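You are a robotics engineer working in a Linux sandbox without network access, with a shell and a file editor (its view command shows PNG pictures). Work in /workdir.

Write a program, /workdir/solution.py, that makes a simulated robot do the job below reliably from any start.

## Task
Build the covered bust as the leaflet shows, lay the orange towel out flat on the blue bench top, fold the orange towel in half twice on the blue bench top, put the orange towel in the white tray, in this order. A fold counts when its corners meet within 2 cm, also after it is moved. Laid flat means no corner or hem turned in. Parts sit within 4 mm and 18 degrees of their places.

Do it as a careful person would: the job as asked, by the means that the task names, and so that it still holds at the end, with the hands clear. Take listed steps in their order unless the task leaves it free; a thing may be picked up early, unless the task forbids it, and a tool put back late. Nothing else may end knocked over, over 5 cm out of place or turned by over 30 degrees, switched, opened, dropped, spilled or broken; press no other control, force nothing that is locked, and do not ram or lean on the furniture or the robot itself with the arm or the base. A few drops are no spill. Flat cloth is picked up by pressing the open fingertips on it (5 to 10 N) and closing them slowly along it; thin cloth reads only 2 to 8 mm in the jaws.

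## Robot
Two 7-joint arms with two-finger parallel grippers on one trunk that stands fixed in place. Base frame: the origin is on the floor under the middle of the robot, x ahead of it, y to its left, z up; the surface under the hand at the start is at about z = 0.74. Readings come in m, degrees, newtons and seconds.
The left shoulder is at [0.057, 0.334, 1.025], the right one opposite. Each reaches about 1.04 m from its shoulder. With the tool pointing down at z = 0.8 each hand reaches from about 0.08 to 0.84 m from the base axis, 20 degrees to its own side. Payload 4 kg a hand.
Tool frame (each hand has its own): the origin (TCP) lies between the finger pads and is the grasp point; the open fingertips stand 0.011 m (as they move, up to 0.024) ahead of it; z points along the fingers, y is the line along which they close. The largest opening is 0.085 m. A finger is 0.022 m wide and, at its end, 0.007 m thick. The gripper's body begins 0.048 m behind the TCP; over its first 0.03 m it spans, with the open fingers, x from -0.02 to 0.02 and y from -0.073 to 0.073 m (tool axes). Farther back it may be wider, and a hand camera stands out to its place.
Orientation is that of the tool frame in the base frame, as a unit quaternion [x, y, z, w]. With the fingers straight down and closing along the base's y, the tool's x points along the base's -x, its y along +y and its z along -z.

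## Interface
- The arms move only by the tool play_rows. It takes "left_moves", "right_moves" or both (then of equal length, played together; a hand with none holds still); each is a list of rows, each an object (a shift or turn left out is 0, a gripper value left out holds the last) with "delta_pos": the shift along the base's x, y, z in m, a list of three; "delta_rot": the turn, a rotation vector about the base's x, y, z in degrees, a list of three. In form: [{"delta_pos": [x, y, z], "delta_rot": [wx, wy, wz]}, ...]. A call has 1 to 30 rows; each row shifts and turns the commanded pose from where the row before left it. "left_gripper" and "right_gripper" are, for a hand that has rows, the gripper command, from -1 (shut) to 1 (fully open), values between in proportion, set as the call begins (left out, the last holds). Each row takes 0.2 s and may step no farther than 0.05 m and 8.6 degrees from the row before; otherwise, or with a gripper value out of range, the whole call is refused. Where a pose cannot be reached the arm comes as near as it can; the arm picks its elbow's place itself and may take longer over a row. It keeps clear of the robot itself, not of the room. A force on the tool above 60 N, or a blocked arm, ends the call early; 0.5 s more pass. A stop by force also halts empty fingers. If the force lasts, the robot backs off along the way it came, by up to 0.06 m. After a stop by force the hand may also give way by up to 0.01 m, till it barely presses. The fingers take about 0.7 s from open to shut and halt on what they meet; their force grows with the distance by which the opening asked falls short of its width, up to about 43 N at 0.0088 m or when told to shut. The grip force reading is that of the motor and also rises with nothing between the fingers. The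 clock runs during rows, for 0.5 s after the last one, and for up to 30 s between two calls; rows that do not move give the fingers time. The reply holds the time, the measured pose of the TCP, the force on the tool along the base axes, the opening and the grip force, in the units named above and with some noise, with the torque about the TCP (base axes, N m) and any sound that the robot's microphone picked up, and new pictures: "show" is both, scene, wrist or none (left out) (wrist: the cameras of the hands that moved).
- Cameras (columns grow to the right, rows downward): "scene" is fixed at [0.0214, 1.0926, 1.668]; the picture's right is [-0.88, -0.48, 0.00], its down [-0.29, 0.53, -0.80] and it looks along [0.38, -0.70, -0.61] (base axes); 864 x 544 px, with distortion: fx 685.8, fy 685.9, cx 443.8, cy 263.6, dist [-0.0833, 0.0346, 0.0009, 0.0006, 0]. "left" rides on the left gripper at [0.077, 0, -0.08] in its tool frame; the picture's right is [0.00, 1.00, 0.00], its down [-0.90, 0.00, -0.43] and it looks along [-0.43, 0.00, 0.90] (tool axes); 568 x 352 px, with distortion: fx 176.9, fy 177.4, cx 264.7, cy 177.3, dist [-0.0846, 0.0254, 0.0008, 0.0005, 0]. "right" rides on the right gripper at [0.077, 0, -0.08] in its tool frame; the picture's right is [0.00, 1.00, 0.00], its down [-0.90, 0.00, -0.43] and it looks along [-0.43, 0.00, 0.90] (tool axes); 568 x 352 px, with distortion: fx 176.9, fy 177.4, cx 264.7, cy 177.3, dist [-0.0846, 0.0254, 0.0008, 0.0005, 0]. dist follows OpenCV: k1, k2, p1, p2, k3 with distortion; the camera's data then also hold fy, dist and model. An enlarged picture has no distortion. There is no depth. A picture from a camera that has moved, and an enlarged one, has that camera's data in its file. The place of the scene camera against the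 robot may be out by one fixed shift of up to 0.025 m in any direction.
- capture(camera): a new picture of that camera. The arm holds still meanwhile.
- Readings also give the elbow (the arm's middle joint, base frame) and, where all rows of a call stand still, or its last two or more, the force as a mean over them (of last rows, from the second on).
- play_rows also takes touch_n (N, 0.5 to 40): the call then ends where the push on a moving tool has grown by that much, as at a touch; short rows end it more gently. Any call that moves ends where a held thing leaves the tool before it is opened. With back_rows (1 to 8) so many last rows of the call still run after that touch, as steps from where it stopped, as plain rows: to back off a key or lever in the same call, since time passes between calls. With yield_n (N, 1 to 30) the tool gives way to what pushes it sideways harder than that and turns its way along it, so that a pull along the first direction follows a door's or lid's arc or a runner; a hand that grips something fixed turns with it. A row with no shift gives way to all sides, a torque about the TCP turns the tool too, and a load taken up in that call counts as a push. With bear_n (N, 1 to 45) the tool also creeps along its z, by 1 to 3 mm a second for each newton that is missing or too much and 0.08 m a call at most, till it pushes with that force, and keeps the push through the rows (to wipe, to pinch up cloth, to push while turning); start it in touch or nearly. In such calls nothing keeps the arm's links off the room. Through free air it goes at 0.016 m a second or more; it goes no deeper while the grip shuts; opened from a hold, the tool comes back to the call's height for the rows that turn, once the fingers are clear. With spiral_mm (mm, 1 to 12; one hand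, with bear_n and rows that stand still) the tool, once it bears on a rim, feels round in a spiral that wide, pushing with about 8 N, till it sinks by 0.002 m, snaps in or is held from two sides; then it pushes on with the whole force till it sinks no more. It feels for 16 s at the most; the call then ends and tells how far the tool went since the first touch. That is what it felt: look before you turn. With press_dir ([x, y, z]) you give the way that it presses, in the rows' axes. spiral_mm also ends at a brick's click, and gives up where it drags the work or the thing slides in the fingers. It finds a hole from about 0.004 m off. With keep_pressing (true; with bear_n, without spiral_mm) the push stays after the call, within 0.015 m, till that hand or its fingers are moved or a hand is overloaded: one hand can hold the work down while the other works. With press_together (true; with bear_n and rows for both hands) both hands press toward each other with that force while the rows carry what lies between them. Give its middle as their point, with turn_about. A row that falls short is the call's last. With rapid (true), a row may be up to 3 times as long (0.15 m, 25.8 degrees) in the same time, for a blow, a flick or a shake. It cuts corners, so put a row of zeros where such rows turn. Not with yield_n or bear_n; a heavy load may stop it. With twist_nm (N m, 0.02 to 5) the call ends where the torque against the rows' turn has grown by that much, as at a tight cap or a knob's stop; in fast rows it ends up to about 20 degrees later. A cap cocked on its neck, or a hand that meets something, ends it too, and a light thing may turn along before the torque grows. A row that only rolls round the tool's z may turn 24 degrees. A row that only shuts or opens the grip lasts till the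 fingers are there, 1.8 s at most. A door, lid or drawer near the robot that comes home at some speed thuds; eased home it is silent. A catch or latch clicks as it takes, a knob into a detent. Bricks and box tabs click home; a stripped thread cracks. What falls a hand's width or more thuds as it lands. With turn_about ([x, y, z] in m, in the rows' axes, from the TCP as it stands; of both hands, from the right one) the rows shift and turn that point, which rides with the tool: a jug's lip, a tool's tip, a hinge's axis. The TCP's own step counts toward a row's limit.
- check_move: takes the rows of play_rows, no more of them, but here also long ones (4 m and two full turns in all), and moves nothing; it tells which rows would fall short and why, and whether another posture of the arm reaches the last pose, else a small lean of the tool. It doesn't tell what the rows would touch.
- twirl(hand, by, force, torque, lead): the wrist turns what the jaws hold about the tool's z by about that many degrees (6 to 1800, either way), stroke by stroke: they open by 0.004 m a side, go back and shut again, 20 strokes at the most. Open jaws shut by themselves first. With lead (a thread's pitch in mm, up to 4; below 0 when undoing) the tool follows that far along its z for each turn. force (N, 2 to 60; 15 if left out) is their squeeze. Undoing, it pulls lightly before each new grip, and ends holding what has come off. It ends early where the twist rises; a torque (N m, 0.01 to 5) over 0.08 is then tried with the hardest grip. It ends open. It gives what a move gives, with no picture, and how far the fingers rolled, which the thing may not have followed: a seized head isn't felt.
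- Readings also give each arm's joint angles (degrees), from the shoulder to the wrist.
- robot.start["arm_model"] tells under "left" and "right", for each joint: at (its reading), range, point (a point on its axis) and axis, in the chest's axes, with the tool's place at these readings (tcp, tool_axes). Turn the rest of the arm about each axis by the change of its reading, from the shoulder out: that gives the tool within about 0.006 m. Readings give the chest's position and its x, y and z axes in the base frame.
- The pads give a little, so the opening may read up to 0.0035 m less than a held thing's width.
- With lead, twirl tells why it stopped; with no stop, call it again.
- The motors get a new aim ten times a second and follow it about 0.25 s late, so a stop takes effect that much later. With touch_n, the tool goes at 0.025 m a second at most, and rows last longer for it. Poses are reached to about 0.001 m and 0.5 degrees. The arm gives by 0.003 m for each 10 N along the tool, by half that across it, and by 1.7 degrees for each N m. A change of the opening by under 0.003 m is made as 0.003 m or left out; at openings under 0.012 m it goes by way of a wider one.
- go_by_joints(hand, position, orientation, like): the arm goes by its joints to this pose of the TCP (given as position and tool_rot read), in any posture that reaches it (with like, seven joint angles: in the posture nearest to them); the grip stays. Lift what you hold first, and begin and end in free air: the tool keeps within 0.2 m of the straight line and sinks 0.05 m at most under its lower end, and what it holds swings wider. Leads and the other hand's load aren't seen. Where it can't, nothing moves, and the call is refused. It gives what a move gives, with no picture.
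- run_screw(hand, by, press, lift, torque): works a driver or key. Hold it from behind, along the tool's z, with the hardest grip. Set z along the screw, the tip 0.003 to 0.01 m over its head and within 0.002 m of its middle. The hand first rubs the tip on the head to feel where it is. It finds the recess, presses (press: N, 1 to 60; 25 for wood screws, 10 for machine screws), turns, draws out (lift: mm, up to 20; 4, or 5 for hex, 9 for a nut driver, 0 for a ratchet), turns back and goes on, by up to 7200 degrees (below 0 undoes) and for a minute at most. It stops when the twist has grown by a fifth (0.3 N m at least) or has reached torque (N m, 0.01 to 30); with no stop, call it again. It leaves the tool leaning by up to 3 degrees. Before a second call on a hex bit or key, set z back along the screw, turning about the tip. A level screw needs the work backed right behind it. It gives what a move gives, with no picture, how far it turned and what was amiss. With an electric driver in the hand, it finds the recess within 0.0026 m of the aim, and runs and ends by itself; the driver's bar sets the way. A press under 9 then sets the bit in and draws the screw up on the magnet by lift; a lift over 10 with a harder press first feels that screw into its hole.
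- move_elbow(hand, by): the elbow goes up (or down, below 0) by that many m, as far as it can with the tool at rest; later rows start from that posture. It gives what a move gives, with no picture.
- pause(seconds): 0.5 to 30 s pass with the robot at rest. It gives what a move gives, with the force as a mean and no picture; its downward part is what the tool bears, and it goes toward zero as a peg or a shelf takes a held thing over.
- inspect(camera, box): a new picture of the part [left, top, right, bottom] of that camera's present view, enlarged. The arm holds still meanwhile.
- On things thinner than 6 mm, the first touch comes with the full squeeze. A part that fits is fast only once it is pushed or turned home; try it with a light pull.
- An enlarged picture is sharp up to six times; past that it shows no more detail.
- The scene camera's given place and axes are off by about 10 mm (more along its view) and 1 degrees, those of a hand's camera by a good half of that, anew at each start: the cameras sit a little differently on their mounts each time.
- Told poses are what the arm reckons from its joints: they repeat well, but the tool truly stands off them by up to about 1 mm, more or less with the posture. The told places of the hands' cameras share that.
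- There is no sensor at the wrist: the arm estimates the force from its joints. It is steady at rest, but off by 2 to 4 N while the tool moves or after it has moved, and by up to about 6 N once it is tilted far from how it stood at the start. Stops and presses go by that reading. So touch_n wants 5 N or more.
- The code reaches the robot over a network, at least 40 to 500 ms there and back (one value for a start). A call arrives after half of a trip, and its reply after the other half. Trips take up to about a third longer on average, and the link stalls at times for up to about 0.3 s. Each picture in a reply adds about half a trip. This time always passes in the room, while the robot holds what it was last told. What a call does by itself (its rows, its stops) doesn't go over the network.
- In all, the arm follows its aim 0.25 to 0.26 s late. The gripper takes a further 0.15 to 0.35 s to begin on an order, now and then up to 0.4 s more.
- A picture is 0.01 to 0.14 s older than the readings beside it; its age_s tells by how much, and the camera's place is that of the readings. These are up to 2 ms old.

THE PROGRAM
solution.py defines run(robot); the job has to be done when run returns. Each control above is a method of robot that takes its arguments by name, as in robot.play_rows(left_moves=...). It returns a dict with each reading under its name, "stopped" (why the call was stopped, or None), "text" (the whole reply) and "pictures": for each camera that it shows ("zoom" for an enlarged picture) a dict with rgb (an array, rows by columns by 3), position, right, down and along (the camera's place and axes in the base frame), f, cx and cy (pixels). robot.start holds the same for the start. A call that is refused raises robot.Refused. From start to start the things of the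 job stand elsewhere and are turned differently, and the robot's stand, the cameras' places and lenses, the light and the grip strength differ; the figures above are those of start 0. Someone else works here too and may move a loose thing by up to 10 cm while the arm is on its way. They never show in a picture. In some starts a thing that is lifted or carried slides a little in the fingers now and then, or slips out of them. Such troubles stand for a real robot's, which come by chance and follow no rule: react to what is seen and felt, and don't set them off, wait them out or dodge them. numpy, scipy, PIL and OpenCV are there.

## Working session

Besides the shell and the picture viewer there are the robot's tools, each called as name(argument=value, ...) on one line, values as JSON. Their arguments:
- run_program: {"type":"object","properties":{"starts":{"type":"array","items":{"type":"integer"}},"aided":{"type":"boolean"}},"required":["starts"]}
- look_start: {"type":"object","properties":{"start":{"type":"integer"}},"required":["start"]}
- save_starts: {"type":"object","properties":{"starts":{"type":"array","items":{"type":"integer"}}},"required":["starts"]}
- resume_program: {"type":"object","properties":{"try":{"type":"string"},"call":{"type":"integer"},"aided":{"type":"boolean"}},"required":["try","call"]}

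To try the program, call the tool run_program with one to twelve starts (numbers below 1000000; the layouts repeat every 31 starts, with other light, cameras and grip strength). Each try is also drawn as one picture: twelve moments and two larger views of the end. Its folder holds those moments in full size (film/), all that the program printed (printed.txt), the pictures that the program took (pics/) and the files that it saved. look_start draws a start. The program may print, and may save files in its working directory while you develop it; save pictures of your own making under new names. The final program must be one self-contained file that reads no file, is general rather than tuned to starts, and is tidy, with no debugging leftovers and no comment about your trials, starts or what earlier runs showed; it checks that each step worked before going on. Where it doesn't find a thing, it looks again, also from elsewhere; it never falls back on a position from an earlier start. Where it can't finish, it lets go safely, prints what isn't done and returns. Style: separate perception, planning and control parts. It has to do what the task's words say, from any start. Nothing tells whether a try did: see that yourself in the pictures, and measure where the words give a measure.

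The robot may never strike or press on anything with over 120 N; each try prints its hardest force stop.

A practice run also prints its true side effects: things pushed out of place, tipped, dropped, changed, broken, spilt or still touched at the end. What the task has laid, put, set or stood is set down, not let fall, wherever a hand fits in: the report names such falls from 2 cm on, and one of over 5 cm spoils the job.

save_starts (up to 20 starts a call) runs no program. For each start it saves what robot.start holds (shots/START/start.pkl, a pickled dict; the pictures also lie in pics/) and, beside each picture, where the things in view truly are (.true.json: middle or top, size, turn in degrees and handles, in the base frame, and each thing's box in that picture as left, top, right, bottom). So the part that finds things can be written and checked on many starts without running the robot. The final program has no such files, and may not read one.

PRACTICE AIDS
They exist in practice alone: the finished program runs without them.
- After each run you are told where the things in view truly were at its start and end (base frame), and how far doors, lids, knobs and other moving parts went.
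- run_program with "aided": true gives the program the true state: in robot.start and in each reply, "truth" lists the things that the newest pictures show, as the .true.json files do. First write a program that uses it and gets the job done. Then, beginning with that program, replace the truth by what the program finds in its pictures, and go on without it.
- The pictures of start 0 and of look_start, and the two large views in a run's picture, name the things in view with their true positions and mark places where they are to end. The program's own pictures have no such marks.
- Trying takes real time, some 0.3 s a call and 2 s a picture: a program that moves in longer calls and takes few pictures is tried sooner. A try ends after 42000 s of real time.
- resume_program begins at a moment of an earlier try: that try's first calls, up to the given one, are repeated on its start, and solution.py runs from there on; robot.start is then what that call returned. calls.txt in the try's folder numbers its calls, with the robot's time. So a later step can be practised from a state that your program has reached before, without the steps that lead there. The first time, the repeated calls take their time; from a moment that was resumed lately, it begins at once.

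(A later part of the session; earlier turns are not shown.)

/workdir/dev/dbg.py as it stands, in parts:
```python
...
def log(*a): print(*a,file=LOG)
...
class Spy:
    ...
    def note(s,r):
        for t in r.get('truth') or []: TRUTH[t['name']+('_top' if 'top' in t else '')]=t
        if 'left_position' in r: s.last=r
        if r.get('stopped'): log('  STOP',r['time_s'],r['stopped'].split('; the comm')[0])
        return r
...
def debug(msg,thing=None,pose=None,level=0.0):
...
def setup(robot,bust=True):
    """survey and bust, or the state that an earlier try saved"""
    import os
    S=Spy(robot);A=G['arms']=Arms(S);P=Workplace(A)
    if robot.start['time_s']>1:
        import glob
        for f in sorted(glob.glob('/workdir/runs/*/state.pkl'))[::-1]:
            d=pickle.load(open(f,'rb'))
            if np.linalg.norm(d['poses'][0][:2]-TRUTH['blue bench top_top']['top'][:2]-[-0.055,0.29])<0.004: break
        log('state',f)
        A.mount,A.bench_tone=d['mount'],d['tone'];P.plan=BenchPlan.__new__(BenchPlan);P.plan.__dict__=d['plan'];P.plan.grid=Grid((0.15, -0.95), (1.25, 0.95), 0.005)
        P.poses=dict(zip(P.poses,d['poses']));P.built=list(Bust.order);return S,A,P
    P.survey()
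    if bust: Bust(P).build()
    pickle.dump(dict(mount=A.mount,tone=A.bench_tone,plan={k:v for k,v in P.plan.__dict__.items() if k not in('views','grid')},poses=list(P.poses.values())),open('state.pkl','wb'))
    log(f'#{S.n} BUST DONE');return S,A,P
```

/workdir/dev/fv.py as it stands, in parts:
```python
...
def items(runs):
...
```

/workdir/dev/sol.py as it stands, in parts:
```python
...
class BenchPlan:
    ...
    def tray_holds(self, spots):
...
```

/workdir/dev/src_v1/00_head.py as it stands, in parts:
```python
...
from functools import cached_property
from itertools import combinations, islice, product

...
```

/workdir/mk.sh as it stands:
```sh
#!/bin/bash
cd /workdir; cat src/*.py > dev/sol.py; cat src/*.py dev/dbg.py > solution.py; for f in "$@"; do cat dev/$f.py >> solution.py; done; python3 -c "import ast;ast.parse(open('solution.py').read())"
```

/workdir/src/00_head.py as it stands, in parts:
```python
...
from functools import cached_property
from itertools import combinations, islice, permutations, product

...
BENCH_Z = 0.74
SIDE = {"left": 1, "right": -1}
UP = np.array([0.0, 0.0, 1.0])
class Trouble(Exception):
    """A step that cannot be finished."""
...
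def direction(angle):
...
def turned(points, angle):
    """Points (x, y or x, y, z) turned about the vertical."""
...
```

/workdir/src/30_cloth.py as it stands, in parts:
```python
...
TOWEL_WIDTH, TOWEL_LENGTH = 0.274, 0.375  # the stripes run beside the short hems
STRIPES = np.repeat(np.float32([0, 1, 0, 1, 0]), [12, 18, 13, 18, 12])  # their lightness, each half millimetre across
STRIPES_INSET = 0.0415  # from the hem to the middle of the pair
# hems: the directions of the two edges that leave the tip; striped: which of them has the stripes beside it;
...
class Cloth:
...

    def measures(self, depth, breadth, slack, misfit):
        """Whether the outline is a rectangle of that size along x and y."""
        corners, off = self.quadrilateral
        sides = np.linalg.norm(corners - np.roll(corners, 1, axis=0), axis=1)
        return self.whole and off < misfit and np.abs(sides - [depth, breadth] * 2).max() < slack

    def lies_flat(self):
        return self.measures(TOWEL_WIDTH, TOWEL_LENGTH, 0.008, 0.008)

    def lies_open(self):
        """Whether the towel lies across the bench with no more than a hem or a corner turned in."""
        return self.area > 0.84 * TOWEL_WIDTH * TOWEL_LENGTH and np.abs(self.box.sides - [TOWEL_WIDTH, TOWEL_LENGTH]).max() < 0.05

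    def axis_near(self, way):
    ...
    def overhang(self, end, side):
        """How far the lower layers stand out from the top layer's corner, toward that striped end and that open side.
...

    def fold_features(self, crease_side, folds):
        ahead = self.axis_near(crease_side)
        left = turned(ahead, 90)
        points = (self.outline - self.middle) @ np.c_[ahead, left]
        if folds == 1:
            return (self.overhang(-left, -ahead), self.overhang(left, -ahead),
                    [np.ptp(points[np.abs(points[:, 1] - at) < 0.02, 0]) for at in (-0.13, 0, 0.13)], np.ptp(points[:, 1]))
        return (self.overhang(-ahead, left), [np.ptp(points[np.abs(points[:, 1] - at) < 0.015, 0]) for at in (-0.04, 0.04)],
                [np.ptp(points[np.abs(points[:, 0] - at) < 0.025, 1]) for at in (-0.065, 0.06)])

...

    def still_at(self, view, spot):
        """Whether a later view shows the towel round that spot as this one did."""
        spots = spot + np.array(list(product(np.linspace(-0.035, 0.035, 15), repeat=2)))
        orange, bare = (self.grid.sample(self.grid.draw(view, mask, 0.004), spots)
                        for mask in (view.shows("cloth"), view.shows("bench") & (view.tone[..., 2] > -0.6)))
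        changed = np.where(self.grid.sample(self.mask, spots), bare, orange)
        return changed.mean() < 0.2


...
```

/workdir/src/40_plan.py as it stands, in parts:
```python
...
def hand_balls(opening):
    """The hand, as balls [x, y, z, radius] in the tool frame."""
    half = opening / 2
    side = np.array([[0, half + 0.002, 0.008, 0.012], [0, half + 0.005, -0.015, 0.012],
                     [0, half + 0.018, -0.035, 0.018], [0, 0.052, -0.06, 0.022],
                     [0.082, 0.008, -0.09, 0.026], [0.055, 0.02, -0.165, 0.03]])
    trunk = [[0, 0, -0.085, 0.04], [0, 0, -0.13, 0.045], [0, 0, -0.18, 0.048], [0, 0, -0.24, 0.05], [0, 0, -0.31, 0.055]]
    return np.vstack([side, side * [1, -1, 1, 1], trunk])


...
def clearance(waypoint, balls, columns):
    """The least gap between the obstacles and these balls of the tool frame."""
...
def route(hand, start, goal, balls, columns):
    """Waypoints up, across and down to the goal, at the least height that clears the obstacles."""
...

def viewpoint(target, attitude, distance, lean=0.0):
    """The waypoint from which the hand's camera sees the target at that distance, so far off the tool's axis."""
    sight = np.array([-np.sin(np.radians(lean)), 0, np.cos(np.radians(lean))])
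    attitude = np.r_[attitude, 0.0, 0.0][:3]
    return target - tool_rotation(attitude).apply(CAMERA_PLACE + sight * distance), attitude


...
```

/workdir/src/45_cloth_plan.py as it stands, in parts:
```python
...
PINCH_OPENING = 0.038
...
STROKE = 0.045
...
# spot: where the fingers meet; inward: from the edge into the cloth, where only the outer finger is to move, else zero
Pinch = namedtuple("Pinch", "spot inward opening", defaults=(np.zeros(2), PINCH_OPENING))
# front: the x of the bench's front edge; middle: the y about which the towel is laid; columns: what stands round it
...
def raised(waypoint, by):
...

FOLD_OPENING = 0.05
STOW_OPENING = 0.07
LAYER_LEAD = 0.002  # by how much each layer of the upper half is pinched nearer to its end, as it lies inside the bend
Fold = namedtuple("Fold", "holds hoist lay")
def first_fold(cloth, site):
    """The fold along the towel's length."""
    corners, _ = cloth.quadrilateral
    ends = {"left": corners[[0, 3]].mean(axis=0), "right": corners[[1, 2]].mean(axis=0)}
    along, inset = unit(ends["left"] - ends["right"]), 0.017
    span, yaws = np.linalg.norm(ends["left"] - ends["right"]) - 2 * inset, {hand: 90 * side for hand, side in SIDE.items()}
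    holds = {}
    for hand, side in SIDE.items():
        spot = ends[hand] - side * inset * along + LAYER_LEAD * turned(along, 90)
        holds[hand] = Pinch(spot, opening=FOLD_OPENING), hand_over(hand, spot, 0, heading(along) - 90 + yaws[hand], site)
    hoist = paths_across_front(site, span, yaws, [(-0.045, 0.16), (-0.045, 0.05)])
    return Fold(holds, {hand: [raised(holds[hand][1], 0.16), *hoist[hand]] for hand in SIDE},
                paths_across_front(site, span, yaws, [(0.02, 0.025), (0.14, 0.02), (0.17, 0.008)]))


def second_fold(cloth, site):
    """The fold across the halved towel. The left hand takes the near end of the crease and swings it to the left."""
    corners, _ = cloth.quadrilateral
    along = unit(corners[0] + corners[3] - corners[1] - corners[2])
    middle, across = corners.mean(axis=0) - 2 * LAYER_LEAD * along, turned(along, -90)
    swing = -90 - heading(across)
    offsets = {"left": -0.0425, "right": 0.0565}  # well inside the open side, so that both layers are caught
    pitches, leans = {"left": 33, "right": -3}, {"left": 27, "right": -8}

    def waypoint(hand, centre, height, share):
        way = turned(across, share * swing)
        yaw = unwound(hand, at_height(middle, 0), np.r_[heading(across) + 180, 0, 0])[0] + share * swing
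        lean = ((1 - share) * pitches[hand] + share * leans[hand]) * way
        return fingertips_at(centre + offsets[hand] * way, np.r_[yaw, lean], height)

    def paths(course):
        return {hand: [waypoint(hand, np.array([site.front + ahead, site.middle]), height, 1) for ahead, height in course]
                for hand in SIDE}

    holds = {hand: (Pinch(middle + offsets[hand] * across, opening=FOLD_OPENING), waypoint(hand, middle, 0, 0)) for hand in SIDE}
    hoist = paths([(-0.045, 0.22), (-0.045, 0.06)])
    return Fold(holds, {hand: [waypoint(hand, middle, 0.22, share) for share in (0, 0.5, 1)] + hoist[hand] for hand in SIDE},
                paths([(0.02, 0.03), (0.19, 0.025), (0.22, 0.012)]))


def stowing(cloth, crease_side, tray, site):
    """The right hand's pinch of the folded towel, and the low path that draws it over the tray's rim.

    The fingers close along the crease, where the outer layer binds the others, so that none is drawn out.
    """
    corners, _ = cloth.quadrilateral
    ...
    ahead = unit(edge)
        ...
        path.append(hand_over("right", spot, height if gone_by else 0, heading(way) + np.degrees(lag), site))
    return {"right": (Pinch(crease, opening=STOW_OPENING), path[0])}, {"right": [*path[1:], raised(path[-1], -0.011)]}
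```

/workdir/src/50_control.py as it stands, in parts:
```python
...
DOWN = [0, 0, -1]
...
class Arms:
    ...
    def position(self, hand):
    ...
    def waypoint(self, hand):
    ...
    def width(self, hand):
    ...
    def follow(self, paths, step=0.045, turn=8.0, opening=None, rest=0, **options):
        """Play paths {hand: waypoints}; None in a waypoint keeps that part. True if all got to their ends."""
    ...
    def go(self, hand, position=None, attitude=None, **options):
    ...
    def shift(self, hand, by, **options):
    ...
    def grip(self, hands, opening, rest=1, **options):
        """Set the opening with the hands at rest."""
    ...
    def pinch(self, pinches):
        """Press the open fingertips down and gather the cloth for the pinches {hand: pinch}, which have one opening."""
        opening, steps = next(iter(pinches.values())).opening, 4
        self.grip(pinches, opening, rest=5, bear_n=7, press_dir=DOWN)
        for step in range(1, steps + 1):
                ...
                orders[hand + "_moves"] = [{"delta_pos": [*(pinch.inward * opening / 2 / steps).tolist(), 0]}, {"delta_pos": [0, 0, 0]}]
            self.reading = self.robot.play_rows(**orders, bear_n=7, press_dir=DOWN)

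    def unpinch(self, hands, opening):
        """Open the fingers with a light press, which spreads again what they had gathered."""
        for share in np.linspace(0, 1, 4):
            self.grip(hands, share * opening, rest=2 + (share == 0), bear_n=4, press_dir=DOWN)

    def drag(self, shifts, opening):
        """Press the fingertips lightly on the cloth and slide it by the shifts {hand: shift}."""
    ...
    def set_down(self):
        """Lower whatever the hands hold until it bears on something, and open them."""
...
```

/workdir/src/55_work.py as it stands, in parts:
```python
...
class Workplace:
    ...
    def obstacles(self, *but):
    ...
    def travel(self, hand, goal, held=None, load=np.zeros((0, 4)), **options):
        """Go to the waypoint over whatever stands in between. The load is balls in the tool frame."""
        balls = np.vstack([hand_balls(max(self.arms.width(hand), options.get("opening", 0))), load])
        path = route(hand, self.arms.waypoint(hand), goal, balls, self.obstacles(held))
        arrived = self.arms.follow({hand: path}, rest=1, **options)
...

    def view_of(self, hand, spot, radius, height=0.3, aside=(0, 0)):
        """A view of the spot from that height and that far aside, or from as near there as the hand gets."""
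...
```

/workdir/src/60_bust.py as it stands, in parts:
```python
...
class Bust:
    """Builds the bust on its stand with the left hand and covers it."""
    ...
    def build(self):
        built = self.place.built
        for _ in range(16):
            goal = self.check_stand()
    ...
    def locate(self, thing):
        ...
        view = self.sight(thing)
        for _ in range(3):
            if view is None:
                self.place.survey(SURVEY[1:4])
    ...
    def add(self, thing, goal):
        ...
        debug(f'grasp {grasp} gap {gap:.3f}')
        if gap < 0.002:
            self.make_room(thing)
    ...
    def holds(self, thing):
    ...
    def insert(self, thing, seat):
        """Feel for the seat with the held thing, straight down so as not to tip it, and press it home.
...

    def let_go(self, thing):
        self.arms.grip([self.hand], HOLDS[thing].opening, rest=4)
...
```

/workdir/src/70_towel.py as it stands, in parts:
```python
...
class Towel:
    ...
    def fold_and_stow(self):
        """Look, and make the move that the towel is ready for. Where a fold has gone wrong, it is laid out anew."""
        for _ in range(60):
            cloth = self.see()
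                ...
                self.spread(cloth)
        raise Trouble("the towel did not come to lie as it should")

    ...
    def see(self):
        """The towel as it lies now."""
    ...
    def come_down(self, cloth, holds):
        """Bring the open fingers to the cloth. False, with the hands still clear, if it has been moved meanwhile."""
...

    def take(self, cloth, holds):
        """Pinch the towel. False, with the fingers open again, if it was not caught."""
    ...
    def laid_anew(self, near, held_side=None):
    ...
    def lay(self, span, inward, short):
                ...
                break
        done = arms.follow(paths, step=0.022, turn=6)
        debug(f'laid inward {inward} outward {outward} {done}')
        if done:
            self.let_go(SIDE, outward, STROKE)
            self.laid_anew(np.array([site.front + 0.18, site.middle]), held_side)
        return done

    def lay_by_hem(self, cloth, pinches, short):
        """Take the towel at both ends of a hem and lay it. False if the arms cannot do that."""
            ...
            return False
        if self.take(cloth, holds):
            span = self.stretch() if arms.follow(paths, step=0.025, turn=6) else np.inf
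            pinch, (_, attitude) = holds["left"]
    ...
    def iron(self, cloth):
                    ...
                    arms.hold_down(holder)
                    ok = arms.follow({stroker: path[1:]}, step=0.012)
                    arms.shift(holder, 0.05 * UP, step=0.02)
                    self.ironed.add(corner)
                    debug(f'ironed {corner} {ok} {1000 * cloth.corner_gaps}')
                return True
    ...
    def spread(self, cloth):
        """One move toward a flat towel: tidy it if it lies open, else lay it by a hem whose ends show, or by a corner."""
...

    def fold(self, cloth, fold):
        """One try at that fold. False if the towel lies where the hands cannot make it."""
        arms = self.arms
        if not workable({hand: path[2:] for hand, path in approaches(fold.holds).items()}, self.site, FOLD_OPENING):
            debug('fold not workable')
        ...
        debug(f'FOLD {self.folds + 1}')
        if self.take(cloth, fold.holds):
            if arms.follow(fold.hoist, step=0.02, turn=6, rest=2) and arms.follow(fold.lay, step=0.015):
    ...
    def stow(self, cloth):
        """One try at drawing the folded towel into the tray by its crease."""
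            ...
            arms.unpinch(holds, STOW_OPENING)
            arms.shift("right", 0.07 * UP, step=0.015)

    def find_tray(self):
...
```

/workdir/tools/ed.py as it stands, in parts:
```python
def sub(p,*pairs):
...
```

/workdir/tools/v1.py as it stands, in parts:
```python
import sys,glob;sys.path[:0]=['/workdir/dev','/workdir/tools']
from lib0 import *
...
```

```bash
cd /workdir && cat dev/fv.py tools/brief.py dev/e17.py; python3 dev/fv.py 057 2>&1 | tail -70
```

```text
"""fold verification features vs truth: fv.py RUNS..."""
import sys,re,glob;sys.path.insert(0,'/workdir/dev')
from cr import *
np.set_printoptions(linewidth=200,precision=0,suppress=True)
def items(runs):
    for f in sorted(sum((glob.glob(f'/workdir/runs/{r}_*/log.txt') for r in runs),[])):
        d=os.path.dirname(f);last=None
        for l in open(f):
            if m:=re.search(r'VIEW(\d+) (\[\[.*?\]\]) open ([\d.]+)',l):
                c=np.array(eval(m[2]),float);D=np.linalg.norm(c[:,None]-c,axis=2)
                if last is not None and np.abs(c-last).max()<2: continue
                last=c;pr=np.sort(D,1)[:,1].max()
                if 0.23<float(m[3])<0.33 and D.max()<70: yield d,int(m[1]),2,D.max(),c
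                elif 0.47<float(m[3])<0.55 and pr<45 and D.max()>340: yield d,int(m[1]),1,pr,c
def cloth_of(d,n,k,c):
    v,t,_=load(f'{d}/top{n:02d}.pkl');tray=c[:,2].min()>3.5 and k==2 and t['centre'][1]<-0.25
    cl=Cloth(v,np.array(t['centre'][:2]),0.002*2**k+0.004*tray);way=np.array([1.0,0])
    if k==2: way=turned(unit(np.array(t['centre'][:2])-c[:,:2].mean(0)/1000),36)
    return cl,way
if __name__=='__main__':
    out=[]
    for d,n,k,e,c in items(sys.argv[1:]):
        cl,way=cloth_of(d,n,k,c);out.append((k,e,d[-11:],n,cl,way))
    for k,e,d,n,cl,way in sorted(out,key=lambda o:o[:2]):
        print(k,f'{e:3.0f}',d,n,*[np.array(x)*1000 for x in cl.fold_features(way,k)],cl.lies_halved() if k==1 else cl.lies_quartered(way))
"""one-line story of the towel part: brief.py RUN starts..."""
import sys,re
for s in sys.argv[2:]:
    o=[];L=open(f'/workdir/runs/{sys.argv[1]}_start{s}/log.txt').read()
    for l in L.split('BUST DONE')[-1].split('\n'):
        l=l.split('| w')[0]
        if m:=re.search(r'VIEW(\d+).* open ([\d.]+) top \d+( SPREAD \d+| PAIRS \d+)?.*misfit (\w+)',l):
            a=float(m[2]);o.append(f"{m[1]}:{a*100:.0f}"+(f"/{m[4]}" if a>0.88 or m[3] else '')+(m[3][1]+m[3].split()[1] if m[3] else '')+('cut' if 'whole False' in l else ''))
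        elif 'trailed' in l: o.append('T'+('' if 'True' in l else '!'))
        elif m:=re.search(r'laid inward \[\s*(\S+)\s+(\S+?)\s*\] outward \((\S+), (\S+)\) (\w+)',l):
            d=float(m[1])*float(m[3])+float(m[2])*float(m[4]);o.append(('L' if m[3]=='1' else 'S')+('f' if d>0 else '')+('' if m[5]=='True' else '!'))
        elif m:=re.search(r'dragged from side (\d)',l): o.append('d'+m[1])
        elif m:=re.search(r'ironed (\d)',l): o.append('i'+m[1])
        elif m:=re.search(r'FOLD (\d)',l): o.append('F'+m[1])
        elif 'pinched' in l and re.search(r'\), (0\.\d|1\.[0-4])\)',l): o.append('miss')
        else:
            for k,v in(('give up','giveup'),('left the tool','SLIP'),('towel moved','moved'),('hover short','hover!'),('not workable','unwork'),('regrasp','stow'),('DONE','DONE'),('did not','FAIL'),('STOP','STOP')):
                if k in l: o.append(v);break
    print(f's{s}:',' '.join(o))
def run(robot):
    S,A,P=setup(robot);T=Towel(P);v=variant();T.near=np.array([T.site.front+0.18,T.site.middle])
    c=T.see();f=first_fold(c,T.site);op=[0.05,0.04,0.036][v%3]
    holds={h:(p._replace(opening=op,spot=p.spot+[0.002*(v>0),0]),shifted(w,[0.002*(v>0),0])) for h,(p,w) in f.holds.items()}
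    log({h:1000*p.spot for h,(p,w) in holds.items()})
    T.come_down(c,holds);A.grip(SIDE,op,rest=5,bear_n=7,press_dir=DOWN);wrist(A,'right','down',0.05);log(1000*A.position('right'),A.force('right'))
    for k in range(1,5):
        A.grip(SIDE,op*(1-k/4),rest=2,bear_n=7,press_dir=DOWN)
        if k%2==0: wrist(A,'right',f'k{k}',0.05)
    A.follow(f.hoist,step=0.02,turn=6,rest=2);wrist(A,'right','edge',0.05);A.follow(f.lay,step=0.015);wrist(A,'right','laid',0.06)
    T.let_go(SIDE,(1,0));wrist(A,'right','free',0.1);T.folds=1;T.near=np.array([T.site.front+0.13,T.site.middle]);T.see()
1   6 057_start17 15 [0. 2.] [-1.  2.] [136. 137. 137.] 372.6720022848012 False
1   7 057_start15 5 [1. 1.] [-0.  1.] [138. 137. 139.] 379.68210502520174 True
1   7 /057_start0 10 [4. 0.] [-1. -1.] [138. 137. 137.] 379.1691746732506 True
1   7 057_start14 10 [ 1. -0.] [-0. -0.] [139. 137. 138.] 382.0 True
1   8 057_start11 19 [2. 0.] [-2. -0.] [138. 135. 138.] 376.2464306353556 True
1   9 057_start17 28 [-1.  1.] [-0.  0.] [137. 138. 138.] 379.42482598828707 False
1   9 057_start16 17 [0. 1.] [ 3. -0.] [137. 136. 136.] 382.5278731021504 True
1  10 057_start17 21 [3. 1.] [-2.  2.] [136. 134. 138.] 379.0801325457591 True
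1  10 /057_start8 34 [4. 2.] [-2.  1.] [137. 136. 141.] 378.4548009246636 True
1  11 057_start17 12 [ 4. -1.] [-1.  2.] [138. 136. 139.] 380.0501830586709 True
1  11 /057_start0 26 [ 1. -1.] [-1. -1.] [138. 137. 140.] 385.0511126008488 True
1  12 057_start11 9 [ 0. -1.] [0. 0.] [137. 139. 138.] 382.0506507788406 True
1  13 /057_start7 4 [-2. -0.] [3. 1.] [139. 140. 140.] 380.06432575646875 True
1  14 057_start17 46 [-1.  2.] [6. 0.] [136. 137. 136.] 383.0212686024609 True
1  15 /057_start8 50 [ 1. -0.] [1. 0.] [139. 138. 138.] 379.08107136115996 True
1  16 057_start16 34 [2. 1.] [-1.  2.] [139. 137. 139.] 378.07517794901855 True
1  17 057_start17 19 [-1.  2.] [3. 0.] [131. 138. 137.] 380.27286661233853 False
1  19 057_start13 22 [2. 6.] [0. 2.] [133. 137. 137.] 376.00162374858115 True
1  23 /057_start7 53 [ 2. -1.] [ 1. -1.] [137. 137. 137.] 382.1217467096413 True
1  24 /057_start8 40 [6. 2.] [-4. 19.] [136. 137. 133.] 379.0935966470775 True
1  26 057_start13 10 [-1. 20.] [ 3. -0.] [136. 135. 136.] 379.71083775398927 True
1  26 /057_start8 26 [-3. 15.] [ 6. -0.] [137. 136. 135.] 381.7910189554402 False
1  33 057_start16 15 [-0.  2.] [-1.  1.] [139. 138. 139.] 374.00439188820013 False
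1  38 057_start13 14 [-2. 32.] [12.  3.] [150. 139. 139.] 386.9054693217679 False
1  39 057_start13 15 [-2. 31.] [10.  4.] [152. 140. 140.] 383.92634362754904 False
1  39 057_start13 16 [-2. 31.] [11.  4.] [150. 140. 139.] 383.9749179673546 False
2  13 057_start14 12 [3. 2.] [190. 193.] [140. 138.] True
2  15 057_start11 10 [9. 3.] [190. 192.] [147. 140.] True
2  16 057_start15 6 [4. 1.] [189. 190.] [139. 139.] True
2  17 057_start11 20 [7. 2.] [189. 192.] [143. 136.] True
2  17 057_start13 23 [3. 3.] [188. 190.] [136. 137.] True
2  18 057_start14 11 [4. 4.] [190. 191.] [141. 140.] True
2  18 /057_start8 52 [1. 3.] [191. 191.] [139. 137.] True
2  18 /057_start8 51 [-0.  3.] [188. 186.] [140. 137.] True
2  18 /057_start0 27 [7. 1.] [190. 189.] [144. 137.] True
2  19 057_start11 21 [15.  2.] [187. 190.] [142. 138.] True
2  23 057_start16 36 [11.  1.] [189. 193.] [146. 136.] True
2  24 057_start11 11 [16.  5.] [191. 192.] [150. 139.] False
2  25 057_start15 7 [20.  3.] [188. 195.] [142. 138.] True
2  25 /057_start8 35 [11.  2.] [188. 192.] [152. 139.] False
2  26 /057_start0 28 [17.  4.] [187. 192.] [137. 137.] True
2  26 057_start16 37 [16.  1.] [187. 195.] [137. 137.] True
2  32 057_start16 18 [14.  1.] [185. 189.] [143. 142.] False
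2  33 057_start13 11 [-1. 14.] [188. 191.] [150. 138.] False
2  35 057_start13 24 [27. 10.] [190. 196.] [141. 139.] True
2  38 /057_start7 5 [18. 16.] [195. 199.] [156. 142.] False
2  51 /057_start7 54 [26.  0.] [197. 210.] [157. 139.] False
2  52 057_start17 47 [14.  2.] [190. 196.] [162. 146.] False
2  52 057_start17 48 [15.  0.] [190. 197.] [160. 145.] False
2  64 057_start17 13 [26.  1.] [196. 210.] [161. 141.] False
2  65 057_start17 22 [33.  2.] [197. 209.] [162. 140.] False
```

```bash
cd /workdir && grep -h -E "pinched|ridge|^True|^False|PACKET|HALVED|VARIANT" runs/08[0-4]_start17/log.txt | cut -c1-200 | sed -E 's/\[\[.*\]\] open/open/' ; grep -n -B12 -A6 "159" runs/057_start3/log.txt | cut -c1-220 | head -60
```

```text
VARIANT 1
HALVED [[-3, 5, -1, -2], [-184, -191, 184, 191], [7, 5, 1, 2]]
#15 t570 pinched [('right', array([-179.7,    0. ,    0. ]), 4.1)] | w 85.2 F [-1.3, -1.0, -0.6] j7 90
#16 pinched open 0.47 top 28 w 85.2 4.1
True
True
PACKET [[-3, -4, -2, 8], [0, -3, -6, 8], [9, 7, 3, 3]]
VARIANT 2
HALVED [[-3, 5, -1, -2], [-184, -191, 184, 191], [7, 5, 1, 2]]
#19 ridge open 0.22 top 151 w 60.4 4.8
#23 pinched open 0.22 top 151 w 0.0 4.8
True 0.0 0.0044
True
PACKET [[0, -9, -6, 15], [-2, -18, -20, 39], [7, 5, 2, 3]]
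VARIANT 0
HALVED [[-3, 5, -1, -2], [-184, -191, 184, 191], [7, 5, 1, 2]]
#15 t571 pinched [('right', array([-179.7,    0. ,    0. ]), 4.1)] | w 85.2 F [0.0, -1.0, 0.4] j7 90
#16 pinched open 0.47 top 27 w 85.2 4.1
True
True
PACKET [[0, -4, 1, 3], [-5, -9, -1, 14], [10, 9, 3, 2]]
VARIANT 1
HALVED [[-3, 5, -1, -2], [-184, -191, 184, 191], [7, 5, 1, 2]]
#15 t573 pinched [('right', array([-179.9,    0. ,    0. ]), 5.3)] | w 85.2 F [-0.3, -1.5, -0.3] j7 90
#16 pinched open 0.47 top 29 w 85.2 5.3
True
True
PACKET [[0, -4, -1, 6], [0, -5, -5, 9], [9, 7, 3, 2]]
VARIANT 2
HALVED [[-3, 5, -1, -2], [-184, -191, 184, 191], [7, 5, 1, 2]]
#17 ridge open 0.48 top 33 w 60.4 4.8
#23 pinched open 0.46 top 33 w 4.1 4.8
True 0.0041 0.0048
True
PACKET [[0, -5, -3, 7], [2, -1, -7, 6], [10, 7, 4, 1]]
6-#60 t49 sight stand true-est [0.6 0.6] z 0 yaw 90.0 tilt 0 | w 85.2 F [-0.8, 0.0, 0.0] j7 87
7-#60 t49 nose 88.78056464610765 | w 85.2 F [-0.8, 0.0, 0.0] j7 87
8-#60 t49 peg [-0.   0.3] | w 85.2 F [-0.8, 0.0, 0.0] j7 87
9-#62 t52 sight plinth true-est [ 1.2 -0.6] z 0 yaw -0.2 tilt 0 | w 85.2 F [0.4, 1.5, -1.3] j7 112
10-#62 t52 grasp [180.  24.  -0.] gap 0.007 | w 85.2 F [0.4, 1.5, -1.3] j7 112
11-  STOP 59.4 stopped in row 7 (left hand): the force on the tool passed its limit at 96 N (the readings are from after the stop)
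12-#64 t59 travel short (array([0.5, 0.4, 0.8]), array([246.2,   9.7,  22. ])) (array([0.5, 0.4, 0.9]), array([247.9,  16. ,  18.8])) [37.0, 32.2, 44.6, 119.1, -9.2, 20.4, -60.1] | w 66.5 F [0.6, -1.2, 1.8] j7 -60
13-#69 t76 sight stand true-est [0.6 1.1] z 0 yaw 90.0 tilt 0 | w 85.2 F [-0.1, 0.0, 0.4] j7 95
14-#69 t76 nose 88.84079889200417 | w 85.2 F [-0.1, 0.0, 0.4] j7 95
15-#69 t76 peg [0.  0.4] | w 85.2 F [-0.1, 0.0, 0.4] j7 95
16-#71 t78 sight plinth true-est [ 1.2 -0.4] z 0 yaw -0.2 tilt 0 | w 85.2 F [0.8, 1.0, 1.5] j7 121
17-#71 t78 grasp [270.   0.  24.] gap 0.007 | w 85.2 F [0.8, 1.0, 1.5] j7 121
18:  STOP 85.2 stopped in row 6 (left hand): the force on the tool passed its limit at 159 N (the readings are from after the stop)
19-#73 t85 travel short (array([0.5, 0.4, 0.8]), array([246.2,   9.7,  22. ])) (array([0.5, 0.4, 0.9]), array([246.5,   9.5,  22.5])) [53.2, 48.5, 73.9, 114.5, -41.1, 40.2, -28.7] | w 66.0 F [1.6, 0.5, 2.3] j7 -29
20-#78 t99 sight stand true-est [0.8 0.8] z 0 yaw 90.0 tilt 0 | w 85.2 F [0.4, -0.1, 2.1] j7 83
21-#78 t99 nose 88.60749635960899 | w 85.2 F [0.4, -0.1, 2.1] j7 83
22-#78 t99 peg [0.2 0.3] | w 85.2 F [0.4, -0.1, 2.1] j7 83
23-#80 t102 sight plinth true-est [ 1.3 -0.7] z 0 yaw -0.1 tilt 0 | w 85.2 F [0.3, -0.9, 0.8] j7 108
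24-#80 t102 grasp [180.  24.  -0.] gap 0.008 | w 85.2 F [0.3, -0.9, 0.8] j7 108
```

```bash
cd /workdir && cat > /tmp/e.py <<'EOF'
import sys;sys.path.insert(0,'/workdir/tools')
from ed import sub
sub('src/30_cloth.py',
 (("    def fold_features","    def still_at"),'''    def span(self, way, aside):
        """How far the outline reaches along that way, on the line that runs so far to the left of its middle."""
        along, across = ((self.outline - self.middle) @ np.c_[way, turned(way, 90)]).T
        along = along[np.abs(across - aside) < 0.018]
        return np.ptp(along) if len(along) else 0.0

    def lies_halved(self, crease_side):
        """Whether the towel is doubled along its length, with the upper corners on the lower ones."""
        ahead = self.axis_near(crease_side)
        left = turned(ahead, 90)
        return (self.whole and abs(self.span(left, 0) - TOWEL_LENGTH - 0.003) < 0.011
                and all(abs(self.span(ahead, aside) - TOWEL_WIDTH / 2) < 0.008 for aside in (-0.13, 0, 0.13))
                and all(self.overhang(end, -ahead).max() < 0.008 for end in (left, -left)))

    def lies_quartered(self, crease_side):
        """Whether the doubled towel is folded once more, with its four corners together."""
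        ahead = self.axis_near(crease_side)
        left = turned(ahead, 90)
        return (self.whole and all(abs(self.span(ahead, aside) - TOWEL_LENGTH / 2) < 0.0075 for aside in (-0.04, 0.04))
                and all(abs(self.span(left, aside) - TOWEL_WIDTH / 2) < slack for aside, slack in ((0.065, 0.011), (-0.06, 0.018)))
                and self.overhang(-ahead, left).max() < 0.0105)

'''),
 (("    def measures(","    def lies_open"),'''    def lies_flat(self):
        """Whether the outline is the whole towel's rectangle, with its long side across the bench."""
        corners, off = self.quadrilateral
        sides = np.linalg.norm(corners - np.roll(corners, 1, axis=0), axis=1)
        return self.whole and off < 0.008 and np.abs(sides - [TOWEL_WIDTH, TOWEL_LENGTH] * 2).max() < 0.008

'''),
 ("axis=1)\n\n\n\n","axis=1)\n\n") if 0 else ("STRIPES_INSET = 0.0415","STRIPES_INSET = 0.0415"))
sub('src/00_head.py',("islice, permutations, product","islice, product"))
sub('src/45_cloth_plan.py',
 ('''Pinch = namedtuple("Pinch", "spot inward opening", defaults=(np.zeros(2), PINCH_OPENING))''',
  '''Pinch = namedtuple("Pinch", "spot inward opening press", defaults=(np.zeros(2), PINCH_OPENING, 7))'''),
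 ("FOLD_OPENING = 0.05\nSTOW_OPENING = 0.07\n","FOLD_OPENINGS = 0.04, 0.06\nSTOW_OPENING = 0.07\nTWO_LAYERS = 0.0034  # a pinch that reads less has only the top layer\n"),
 ("spot = ends[hand] - side * inset * along + LAYER_LEAD * turned(along, 90)","spot = ends[hand] - side * inset * along + LAYER_LEAD * turned(along, 90)"),
 ("holds[hand] = Pinch(spot, opening=FOLD_OPENING), ","holds[hand] = Pinch(spot, opening=FOLD_OPENINGS[0]), "),
 ("Pinch(middle + offsets[hand] * across, opening=FOLD_OPENING)","Pinch(middle + offsets[hand] * across, opening=FOLD_OPENINGS[1], press=8)"),
 ("Pinch(crease, opening=STOW_OPENING)","Pinch(crease, opening=STOW_OPENING, press=9)"))
sub('src/50_control.py',
 ('''which have one opening."""
        opening, steps = next(iter(pinches.values())).opening, 4
        self.grip(pinches, opening, rest=5, bear_n=7, press_dir=DOWN)''','''which are of one kind."""
        (_, _, opening, press), steps = next(iter(pinches.values())), 4
        self.grip(pinches, opening, rest=5, bear_n=press, press_dir=DOWN)'''),
 ("self.reading = self.robot.play_rows(**orders, bear_n=7, press_dir=DOWN)","self.reading = self.robot.play_rows(**orders, bear_n=press, press_dir=DOWN)"),
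 ('''    def unpinch(''','''    def close_slowly(self, hand):
        for opening in (0.04, 0.025, 0.012, 0):
            self.grip([hand], opening, rest=2)

    def unpinch('''),
 ('''        for share in np.linspace(0, 1, 4):
            self.grip(hands, share * opening, rest=2 + (share == 0), bear_n=4, press_dir=DOWN)
''','''        for share in np.linspace(0, 1, 4):
            self.grip(hands, share * opening, rest=2 + (share == 0), bear_n=4, press_dir=DOWN)
        self.follow({hand: [raised(self.waypoint(hand), 0.07)] for hand in hands}, step=0.015)
'''))
sub('src/40_plan.py',
 ('''[0, half + 0.018, -0.035, 0.018], [0, 0.052, -0.06, 0.022],
''','''[0, half + 0.018, -0.035, 0.018], *([x, 0.052 + 0.1 * opening, -0.061, 0.018] for x in (-0.009, 0.009)),
'''))
sub('src/55_work.py',
 (('''        path = route(hand, self.arms.waypoint(hand), goal, balls''','    def view_of'),'''        columns = self.obstacles(held)
        path = route(hand, self.arms.waypoint(hand), goal, balls, columns)
        if len(load) or min(clearance(waypoint, balls, columns) for waypoint in np_between(*path[-2:])) > 0.02:
            return self.arms.follow({hand: path}, rest=1, **options)
        if not self.arms.follow({hand: path[:-1]}, **options):
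            return False
        if not self.arms.go(hand, *goal, rest=1, touch_n=12):
            debug(f'travel short {goal} {self.arms.waypoint(hand)} {self.arms.reading[hand + "_joint angles"]}')
            self.arms.go(hand, *path[-2], step=0.02)
            return False
        return True

'''.replace('np_between','between')),
 ('''"""Go to the waypoint over whatever stands in between. The load is balls in the tool frame."""''',
  '''"""Go to the waypoint over whatever stands in between, feeling the way down where room is scarce.

        The load is balls in the tool frame.
        """'''))
sub('src/40_plan.py',
 ('''def viewpoint(''','''def between(start, end):
    return list(zip(np.linspace(start[0], end[0], 8), np.linspace(start[1], end[1], 8)))


def viewpoint('''))
sub('src/60_bust.py',
 ("        for _ in range(3):\n            if view is None:","        for _ in range(5):\n            if view is None:"),
 ("for _ in range(16):","for _ in range(24):"),
 ("if gap < 0.002:","if gap < 0.004:"))
sub('src/70_towel.py',
 (("        for _ in range(60):","        raise Trouble(\"the towel did not"),'''        for _ in range(100):
            cloth = self.see()
            if self.folds == 2 and cloth.lies_quartered(self.crease_side):
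                debug('QUARTERED')
                if self.place.plan.tray_holds(cloth.outline):
                    return
                self.stow(cloth)
            elif self.folds >= 1 and cloth.lies_halved(direction(0)) and self.fold(cloth, second_fold(cloth, self.site), self.take_ridge):
                self.folds = 2
            elif cloth.lies_flat() and self.fold(cloth, first_fold(cloth, self.site), self.take):
                self.folds = 1
            else:
                self.spread(cloth)
'''),
 (("    def take(self","    def let_go"),'''    def take(self, cloth, holds, least=0.0014):
        """Pinch the towel. False, with the hands clear again, if they did not catch that thickness of it."""
        arms, pinches = self.arms, {hand: pinch for hand, (pinch, _) in holds.items()}
        if not self.come_down(cloth, holds):
            return False
        arms.pinch(pinches)
        debug(f'pinched {[(hand, holds[hand][1][1], round(1000 * arms.width(hand), 1)) for hand in holds]}')
        if all(arms.width(hand) > least for hand in holds):
            return True
        arms.unpinch(holds, next(iter(pinches.values())).opening)
        return False

    def take_ridge(self, cloth, holds):
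        """Pinch up both layers with the right hand, and close the left on the ridge, since a second press shifts them."""
        arms, (pinch, left), (first, right) = self.arms, holds["left"], holds["right"]
        if not self.come_down(cloth, {"left": (pinch, raised(left, 0.045)), "right": (first, right)}):
            return False
        arms.pinch({"right": first})
        arms.go("right", *raised(right, 0.022), step=0.008, rest=2)
        debug(f'ridge {1000 * arms.width("right"):.1f}')
        if arms.width("right") > TWO_LAYERS:
            arms.go("left", *raised(left, 0.008), step=0.012)
            arms.close_slowly("left")
            debug(f'ridge left {1000 * arms.width("left"):.1f}')
            if arms.width("left") < TWO_LAYERS:
                arms.grip(["left"], pinch.opening, rest=3)
                arms.pinch({"left": pinch})
                debug(f'ridge left again {1000 * arms.width("left"):.1f}')
            if arms.width("left") > TWO_LAYERS:
                return True
            arms.unpinch(["left"], pinch.opening)
        arms.go("right", *raised(right, 0.004), step=0.008)
        arms.unpinch(["right"], first.opening)
        return False

'''),
 ('''        done = arms.follow(paths, step=0.022, turn=6)
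        debug(f'laid inward {inward} outward {outward} {done}')
        if done:
            self.let_go(SIDE, outward, STROKE)
            self.laid_anew(np.array([site.front + 0.18, site.middle]), held_side)
        return done
''','''        arms.follow(paths, step=0.022, turn=6)
        down = all(arms.position(hand)[2] < BENCH_Z + 0.07 and arms.position(hand)[0] > site.front for hand in SIDE)
        debug(f'laid inward {inward} outward {outward} {down}')
        if down:
            self.let_go(SIDE, outward, STROKE)
            self.laid_anew(np.array([site.front + 0.18, site.middle]), held_side)
        return down
'''),
 ('''                    ok = arms.follow({stroker: path[1:]}, step=0.012)''','''                    arms.follow({stroker: path[1:]}, step=0.012)'''),
 ("ironed {corner} {ok} ","ironed {corner} "),
 ("def fold(self, cloth, fold):","def fold(self, cloth, fold, take):"),
 ("self.site, FOLD_OPENING):","self.site, fold.holds[\"right\"][0].opening):"),
 ("        if self.take(cloth, fold.holds):","        if take(cloth, fold.holds):"),
 ('''        if self.take(cloth, holds):
            arms.follow(path, step=0.015)''','''        debug('STOW')
        if self.take(cloth, holds, TWO_LAYERS):
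            arms.follow(path, step=0.015)'''),
 ('''            arms.shift("right", 0.07 * UP, step=0.015)
''',''))
sub('tools/brief.py',("('regrasp','stow')","('STOW','stow'),('QUARTERED','Q')"),
 ("        elif 'pinched' in l","        elif m:=re.search(r'ridge (left )?(again )?([\\d.]+)',l): o.append(f'({m[3]})')\n        elif 'pinched' in l"))
sub('dev/dbg.py',("        if r.get('stopped'): log(","        if 'short' in (r.get('text') or '') and 'left_position' in r: log('  SHORT',[x for x in r['text'].split('\\n') if 'short' in x][0][:200])\n        if r.get('stopped'): log("),
 ("    if bust: Bust(P).build()","    try: Bust(P).build()\n    except Trouble as e: log('BUST FAILED',e);A.set_down()"))
sub('dev/fv.py',("*[np.array(x)*1000 for x in cl.fold_features(way,k)],cl.lies_halved() if","*feats(cl,way,k),cl.lies_halved(way) if"),
 ("if __name__","def feats(c,way,k):\n    a=c.axis_near(way);l=turned(a,90)\n    return [np.array(x)*1000 for x in ((c.overhang(-l,-a),c.overhang(l,-a),[c.span(a,s) for s in(-.13,0,.13)],[c.span(l,0)]) if k==1 else (c.overhang(-a,l),[c.span(a,s) for s in(-.04,.04)],[c.span(l,s) for s in(.065,-.06)]))]\nif __name__"))
EOF
python3 /tmp/e.py && ./mk.sh d1 && python3 dev/fv.py 057 053 052 07? 08? 2>&1 | tail -120
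```

```text
1   6 057_start17 15 [0. 2.] [-1.  2.] [136. 137. 137.] [371.] True
1   7 052_start10 1 [-1. -1.] [ 1. -1.] [140. 139. 138.] [378.] True
1   7 057_start15 5 [1. 1.] [-0.  1.] [138. 137. 138.] [375.] True
1   7 /053_start1 1 [ 1. -1.] [-1.  0.] [139. 137. 141.] [376.] True
1   7 /057_start0 10 [4. 0.] [-1. -1.] [138. 137. 137.] [377.] True
1   7 057_start14 10 [ 1. -0.] [-0. -0.] [139. 137. 138.] [376.] True
1   8 057_start11 19 [2. 0.] [-2. -0.] [138. 135. 138.] [375.] True
1   9 057_start17 28 [-1.  1.] [-0.  0.] [137. 137. 138.] [377.] True
1   9 057_start16 17 [0. 1.] [ 3. -0.] [136. 135. 135.] [377.] True
1  10 057_start17 21 [3. 1.] [-2.  2.] [135. 134. 138.] [377.] True
1  10 086_start13 2 [ 4. -1.] [-1.  4.] [136. 134. 130.] [379.] True
1  10 /057_start8 34 [4. 2.] [-2.  1.] [137. 136. 141.] [376.] True
1  11 057_start17 12 [ 4. -1.] [-1.  2.] [138. 136. 139.] [377.] True
1  11 076_start17 1 [ 5. -2.] [-1. -0.] [138. 137. 138.] [376.] True
1  11 077_start17 1 [ 5. -2.] [-1. -0.] [138. 137. 138.] [376.] True
1  11 078_start17 1 [ 5. -2.] [-1. -0.] [138. 137. 138.] [376.] True
1  11 079_start17 1 [ 6. -1.] [-1. -0.] [138. 137. 138.] [376.] True
1  11 080_start17 1 [ 5. -2.] [-1. -0.] [138. 137. 138.] [376.] True
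1  11 081_start17 1 [ 5. -2.] [-1. -0.] [138. 137. 138.] [376.] True
1  11 082_start17 1 [ 5. -2.] [-1. -0.] [138. 137. 138.] [376.] True
1  11 083_start17 1 [ 6. -1.] [-1. -0.] [138. 137. 138.] [376.] True
1  11 084_start17 1 [ 5. -2.] [-1. -0.] [138. 137. 138.] [376.] True
1  11 /057_start0 26 [ 1. -1.] [-1. -1.] [138. 137. 140.] [377.] True
1  12 057_start11 9 [ 0. -1.] [0. 0.] [136. 139. 138.] [376.] True
1  13 085_start13 2 [-1. -1.] [-1. -1.] [128. 136. 139.] [374.] False
1  13 /057_start7 4 [-2. -0.] [3. 1.] [139. 140. 140.] [377.] True
1  14 057_start17 46 [-1.  2.] [6. 0.] [136. 137. 136.] [380.] True
1  15 /057_start8 50 [ 1. -0.] [1. 0.] [139. 138. 138.] [374.] True
1  16 057_start16 34 [2. 1.] [-1.  2.] [139. 137. 139.] [375.] True
1  17 057_start17 19 [-1.  2.] [3. 0.] [130. 137. 137.] [377.] True
1  19 057_start13 22 [2. 6.] [0. 2.] [133. 137. 137.] [374.] True
1  23 /057_start7 53 [ 2. -1.] [ 1. -1.] [137. 136. 137.] [378.] True
1  24 /057_start8 40 [6. 2.] [-4. 19.] [136. 137. 133.] [375.] False
1  26 057_start13 10 [-1. 20.] [ 3. -0.] [136. 135. 136.] [377.] False
1  26 /057_start8 26 [-3. 15.] [ 6. -0.] [137. 136. 135.] [380.] False
1  33 057_start16 15 [-0.  2.] [-1.  1.] [139. 138. 138.] [374.] True
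1  38 057_start13 14 [-2. 32.] [12.  3.] [150. 139. 139.] [382.] False
1  39 057_start13 15 [-2. 31.] [10.  4.] [151. 140. 140.] [378.] False
1  39 057_start13 16 [-2. 31.] [11.  4.] [149. 140. 139.] [376.] False
2  13 052_start10 2 [1. 0.] [190. 191.] [144. 137.] True
2  13 057_start14 12 [3. 2.] [190. 193.] [140. 137.] True
2  13 074_start15 2 [4. 1.] [189. 190.] [141. 130.] True
2  15 057_start11 10 [9. 3.] [190. 193.] [147. 140.] True
2  16 057_start15 6 [4. 1.] [189. 190.] [139. 138.] True
2  16 071_start15 1 [4. 1.] [189. 190.] [140. 139.] True
2  16 074_start15 1 [4. 1.] [189. 190.] [140. 139.] True
2  16 075_start15 1 [4. 1.] [189. 190.] [140. 139.] True
2  16 072_start13 2 [3. 2.] [187. 188.] [137. 131.] True
2  17 084_start17 2 [2. 4.] [190. 189.] [141. 137.] True
2  17 057_start11 20 [7. 2.] [189. 192.] [143. 136.] True
2  17 057_start13 23 [3. 3.] [188. 190.] [136. 137.] True
2  17 070_start13 1 [4. 3.] [189. 190.] [137. 136.] True
2  17 072_start13 1 [4. 3.] [189. 190.] [137. 136.] True
2  17 073_start13 1 [4. 3.] [189. 190.] [137. 136.] True
2  17 080_start17 2 [0. 6.] [188. 189.] [145. 138.] True
2  18 057_start14 11 [4. 4.] [191. 191.] [141. 140.] True
2  18 083_start17 2 [2. 7.] [189. 191.] [144. 138.] True
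2  18 /057_start8 52 [1. 3.] [191. 192.] [139. 137.] True
2  18 /057_start8 51 [-0.  3.] [188. 186.] [140. 137.] True
2  18 /057_start0 27 [7. 1.] [190. 189.] [144. 136.] True
2  19 076_start17 2 [12.  2.] [190. 193.] [145. 136.] False
2  19 057_start11 21 [15.  2.] [187. 191.] [142. 137.] False
2  20 078_start17 2 [15.  2.] [187. 187.] [141. 137.] False
2  23 057_start16 36 [11.  1.] [189. 193.] [146. 136.] False
2  24 057_start11 11 [16.  5.] [191. 192.] [150. 137.] False
2  25 057_start15 7 [20.  3.] [188. 195.] [142. 138.] False
2  25 /057_start8 35 [11.  2.] [188. 192.] [152. 138.] False
2  25 082_start17 2 [ 3. 15.] [189. 192.] [154. 140.] False
2  26 /057_start0 28 [17.  4.] [187. 193.] [137. 136.] False
2  26 057_start16 37 [16.  1.] [187. 195.] [137. 136.] False
2  31 079_start17 2 [16.  2.] [187. 200.] [152. 141.] False
2  32 073_start13 2 [9. 2.] [188. 189.] [134. 122.] True
2  32 057_start16 18 [14.  1.] [186. 189.] [143. 138.] False
2  33 057_start13 11 [-1. 14.] [188. 191.] [149. 138.] False
2  34 /053_start1 2 [24.  1.] [193. 198.] [152. 140.] False
2  35 057_start13 24 [27. 10.] [190. 196.] [141. 138.] False
2  38 /057_start7 5 [18. 16.] [195. 199.] [156. 141.] False
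2  42 075_start15 2 [7. 2.] [188. 186.] [144. 130.] True
2  51 /057_start7 54 [26.  0.] [197. 210.] [157. 139.] False
2  52 057_start17 47 [14.  2.] [190. 196.] [162. 144.] False
2  52 057_start17 48 [15.  0.] [190. 197.] [160. 144.] False
2  63 081_start17 2 [11. 32.] [190. 203.] [171. 144.] False
2  64 057_start17 13 [26.  1.] [196. 210.] [161. 140.] False
2  65 057_start17 22 [33.  2.] [199. 209.] [162. 139.] False
2  67 070_start13 2 [2. 0.] [178. 190.] [137. 123.] False
```

```bash
cd /workdir && sed -i 's|TOWEL_WIDTH / 2) < 0.008 for aside in (-0.13|TOWEL_WIDTH / 2) < 0.01 for aside in (-0.13|' src/30_cloth.py && ./mk.sh d1 && python3 -m pyflakes solution.py 2>/dev/null | head
```

```text
(no output)
```

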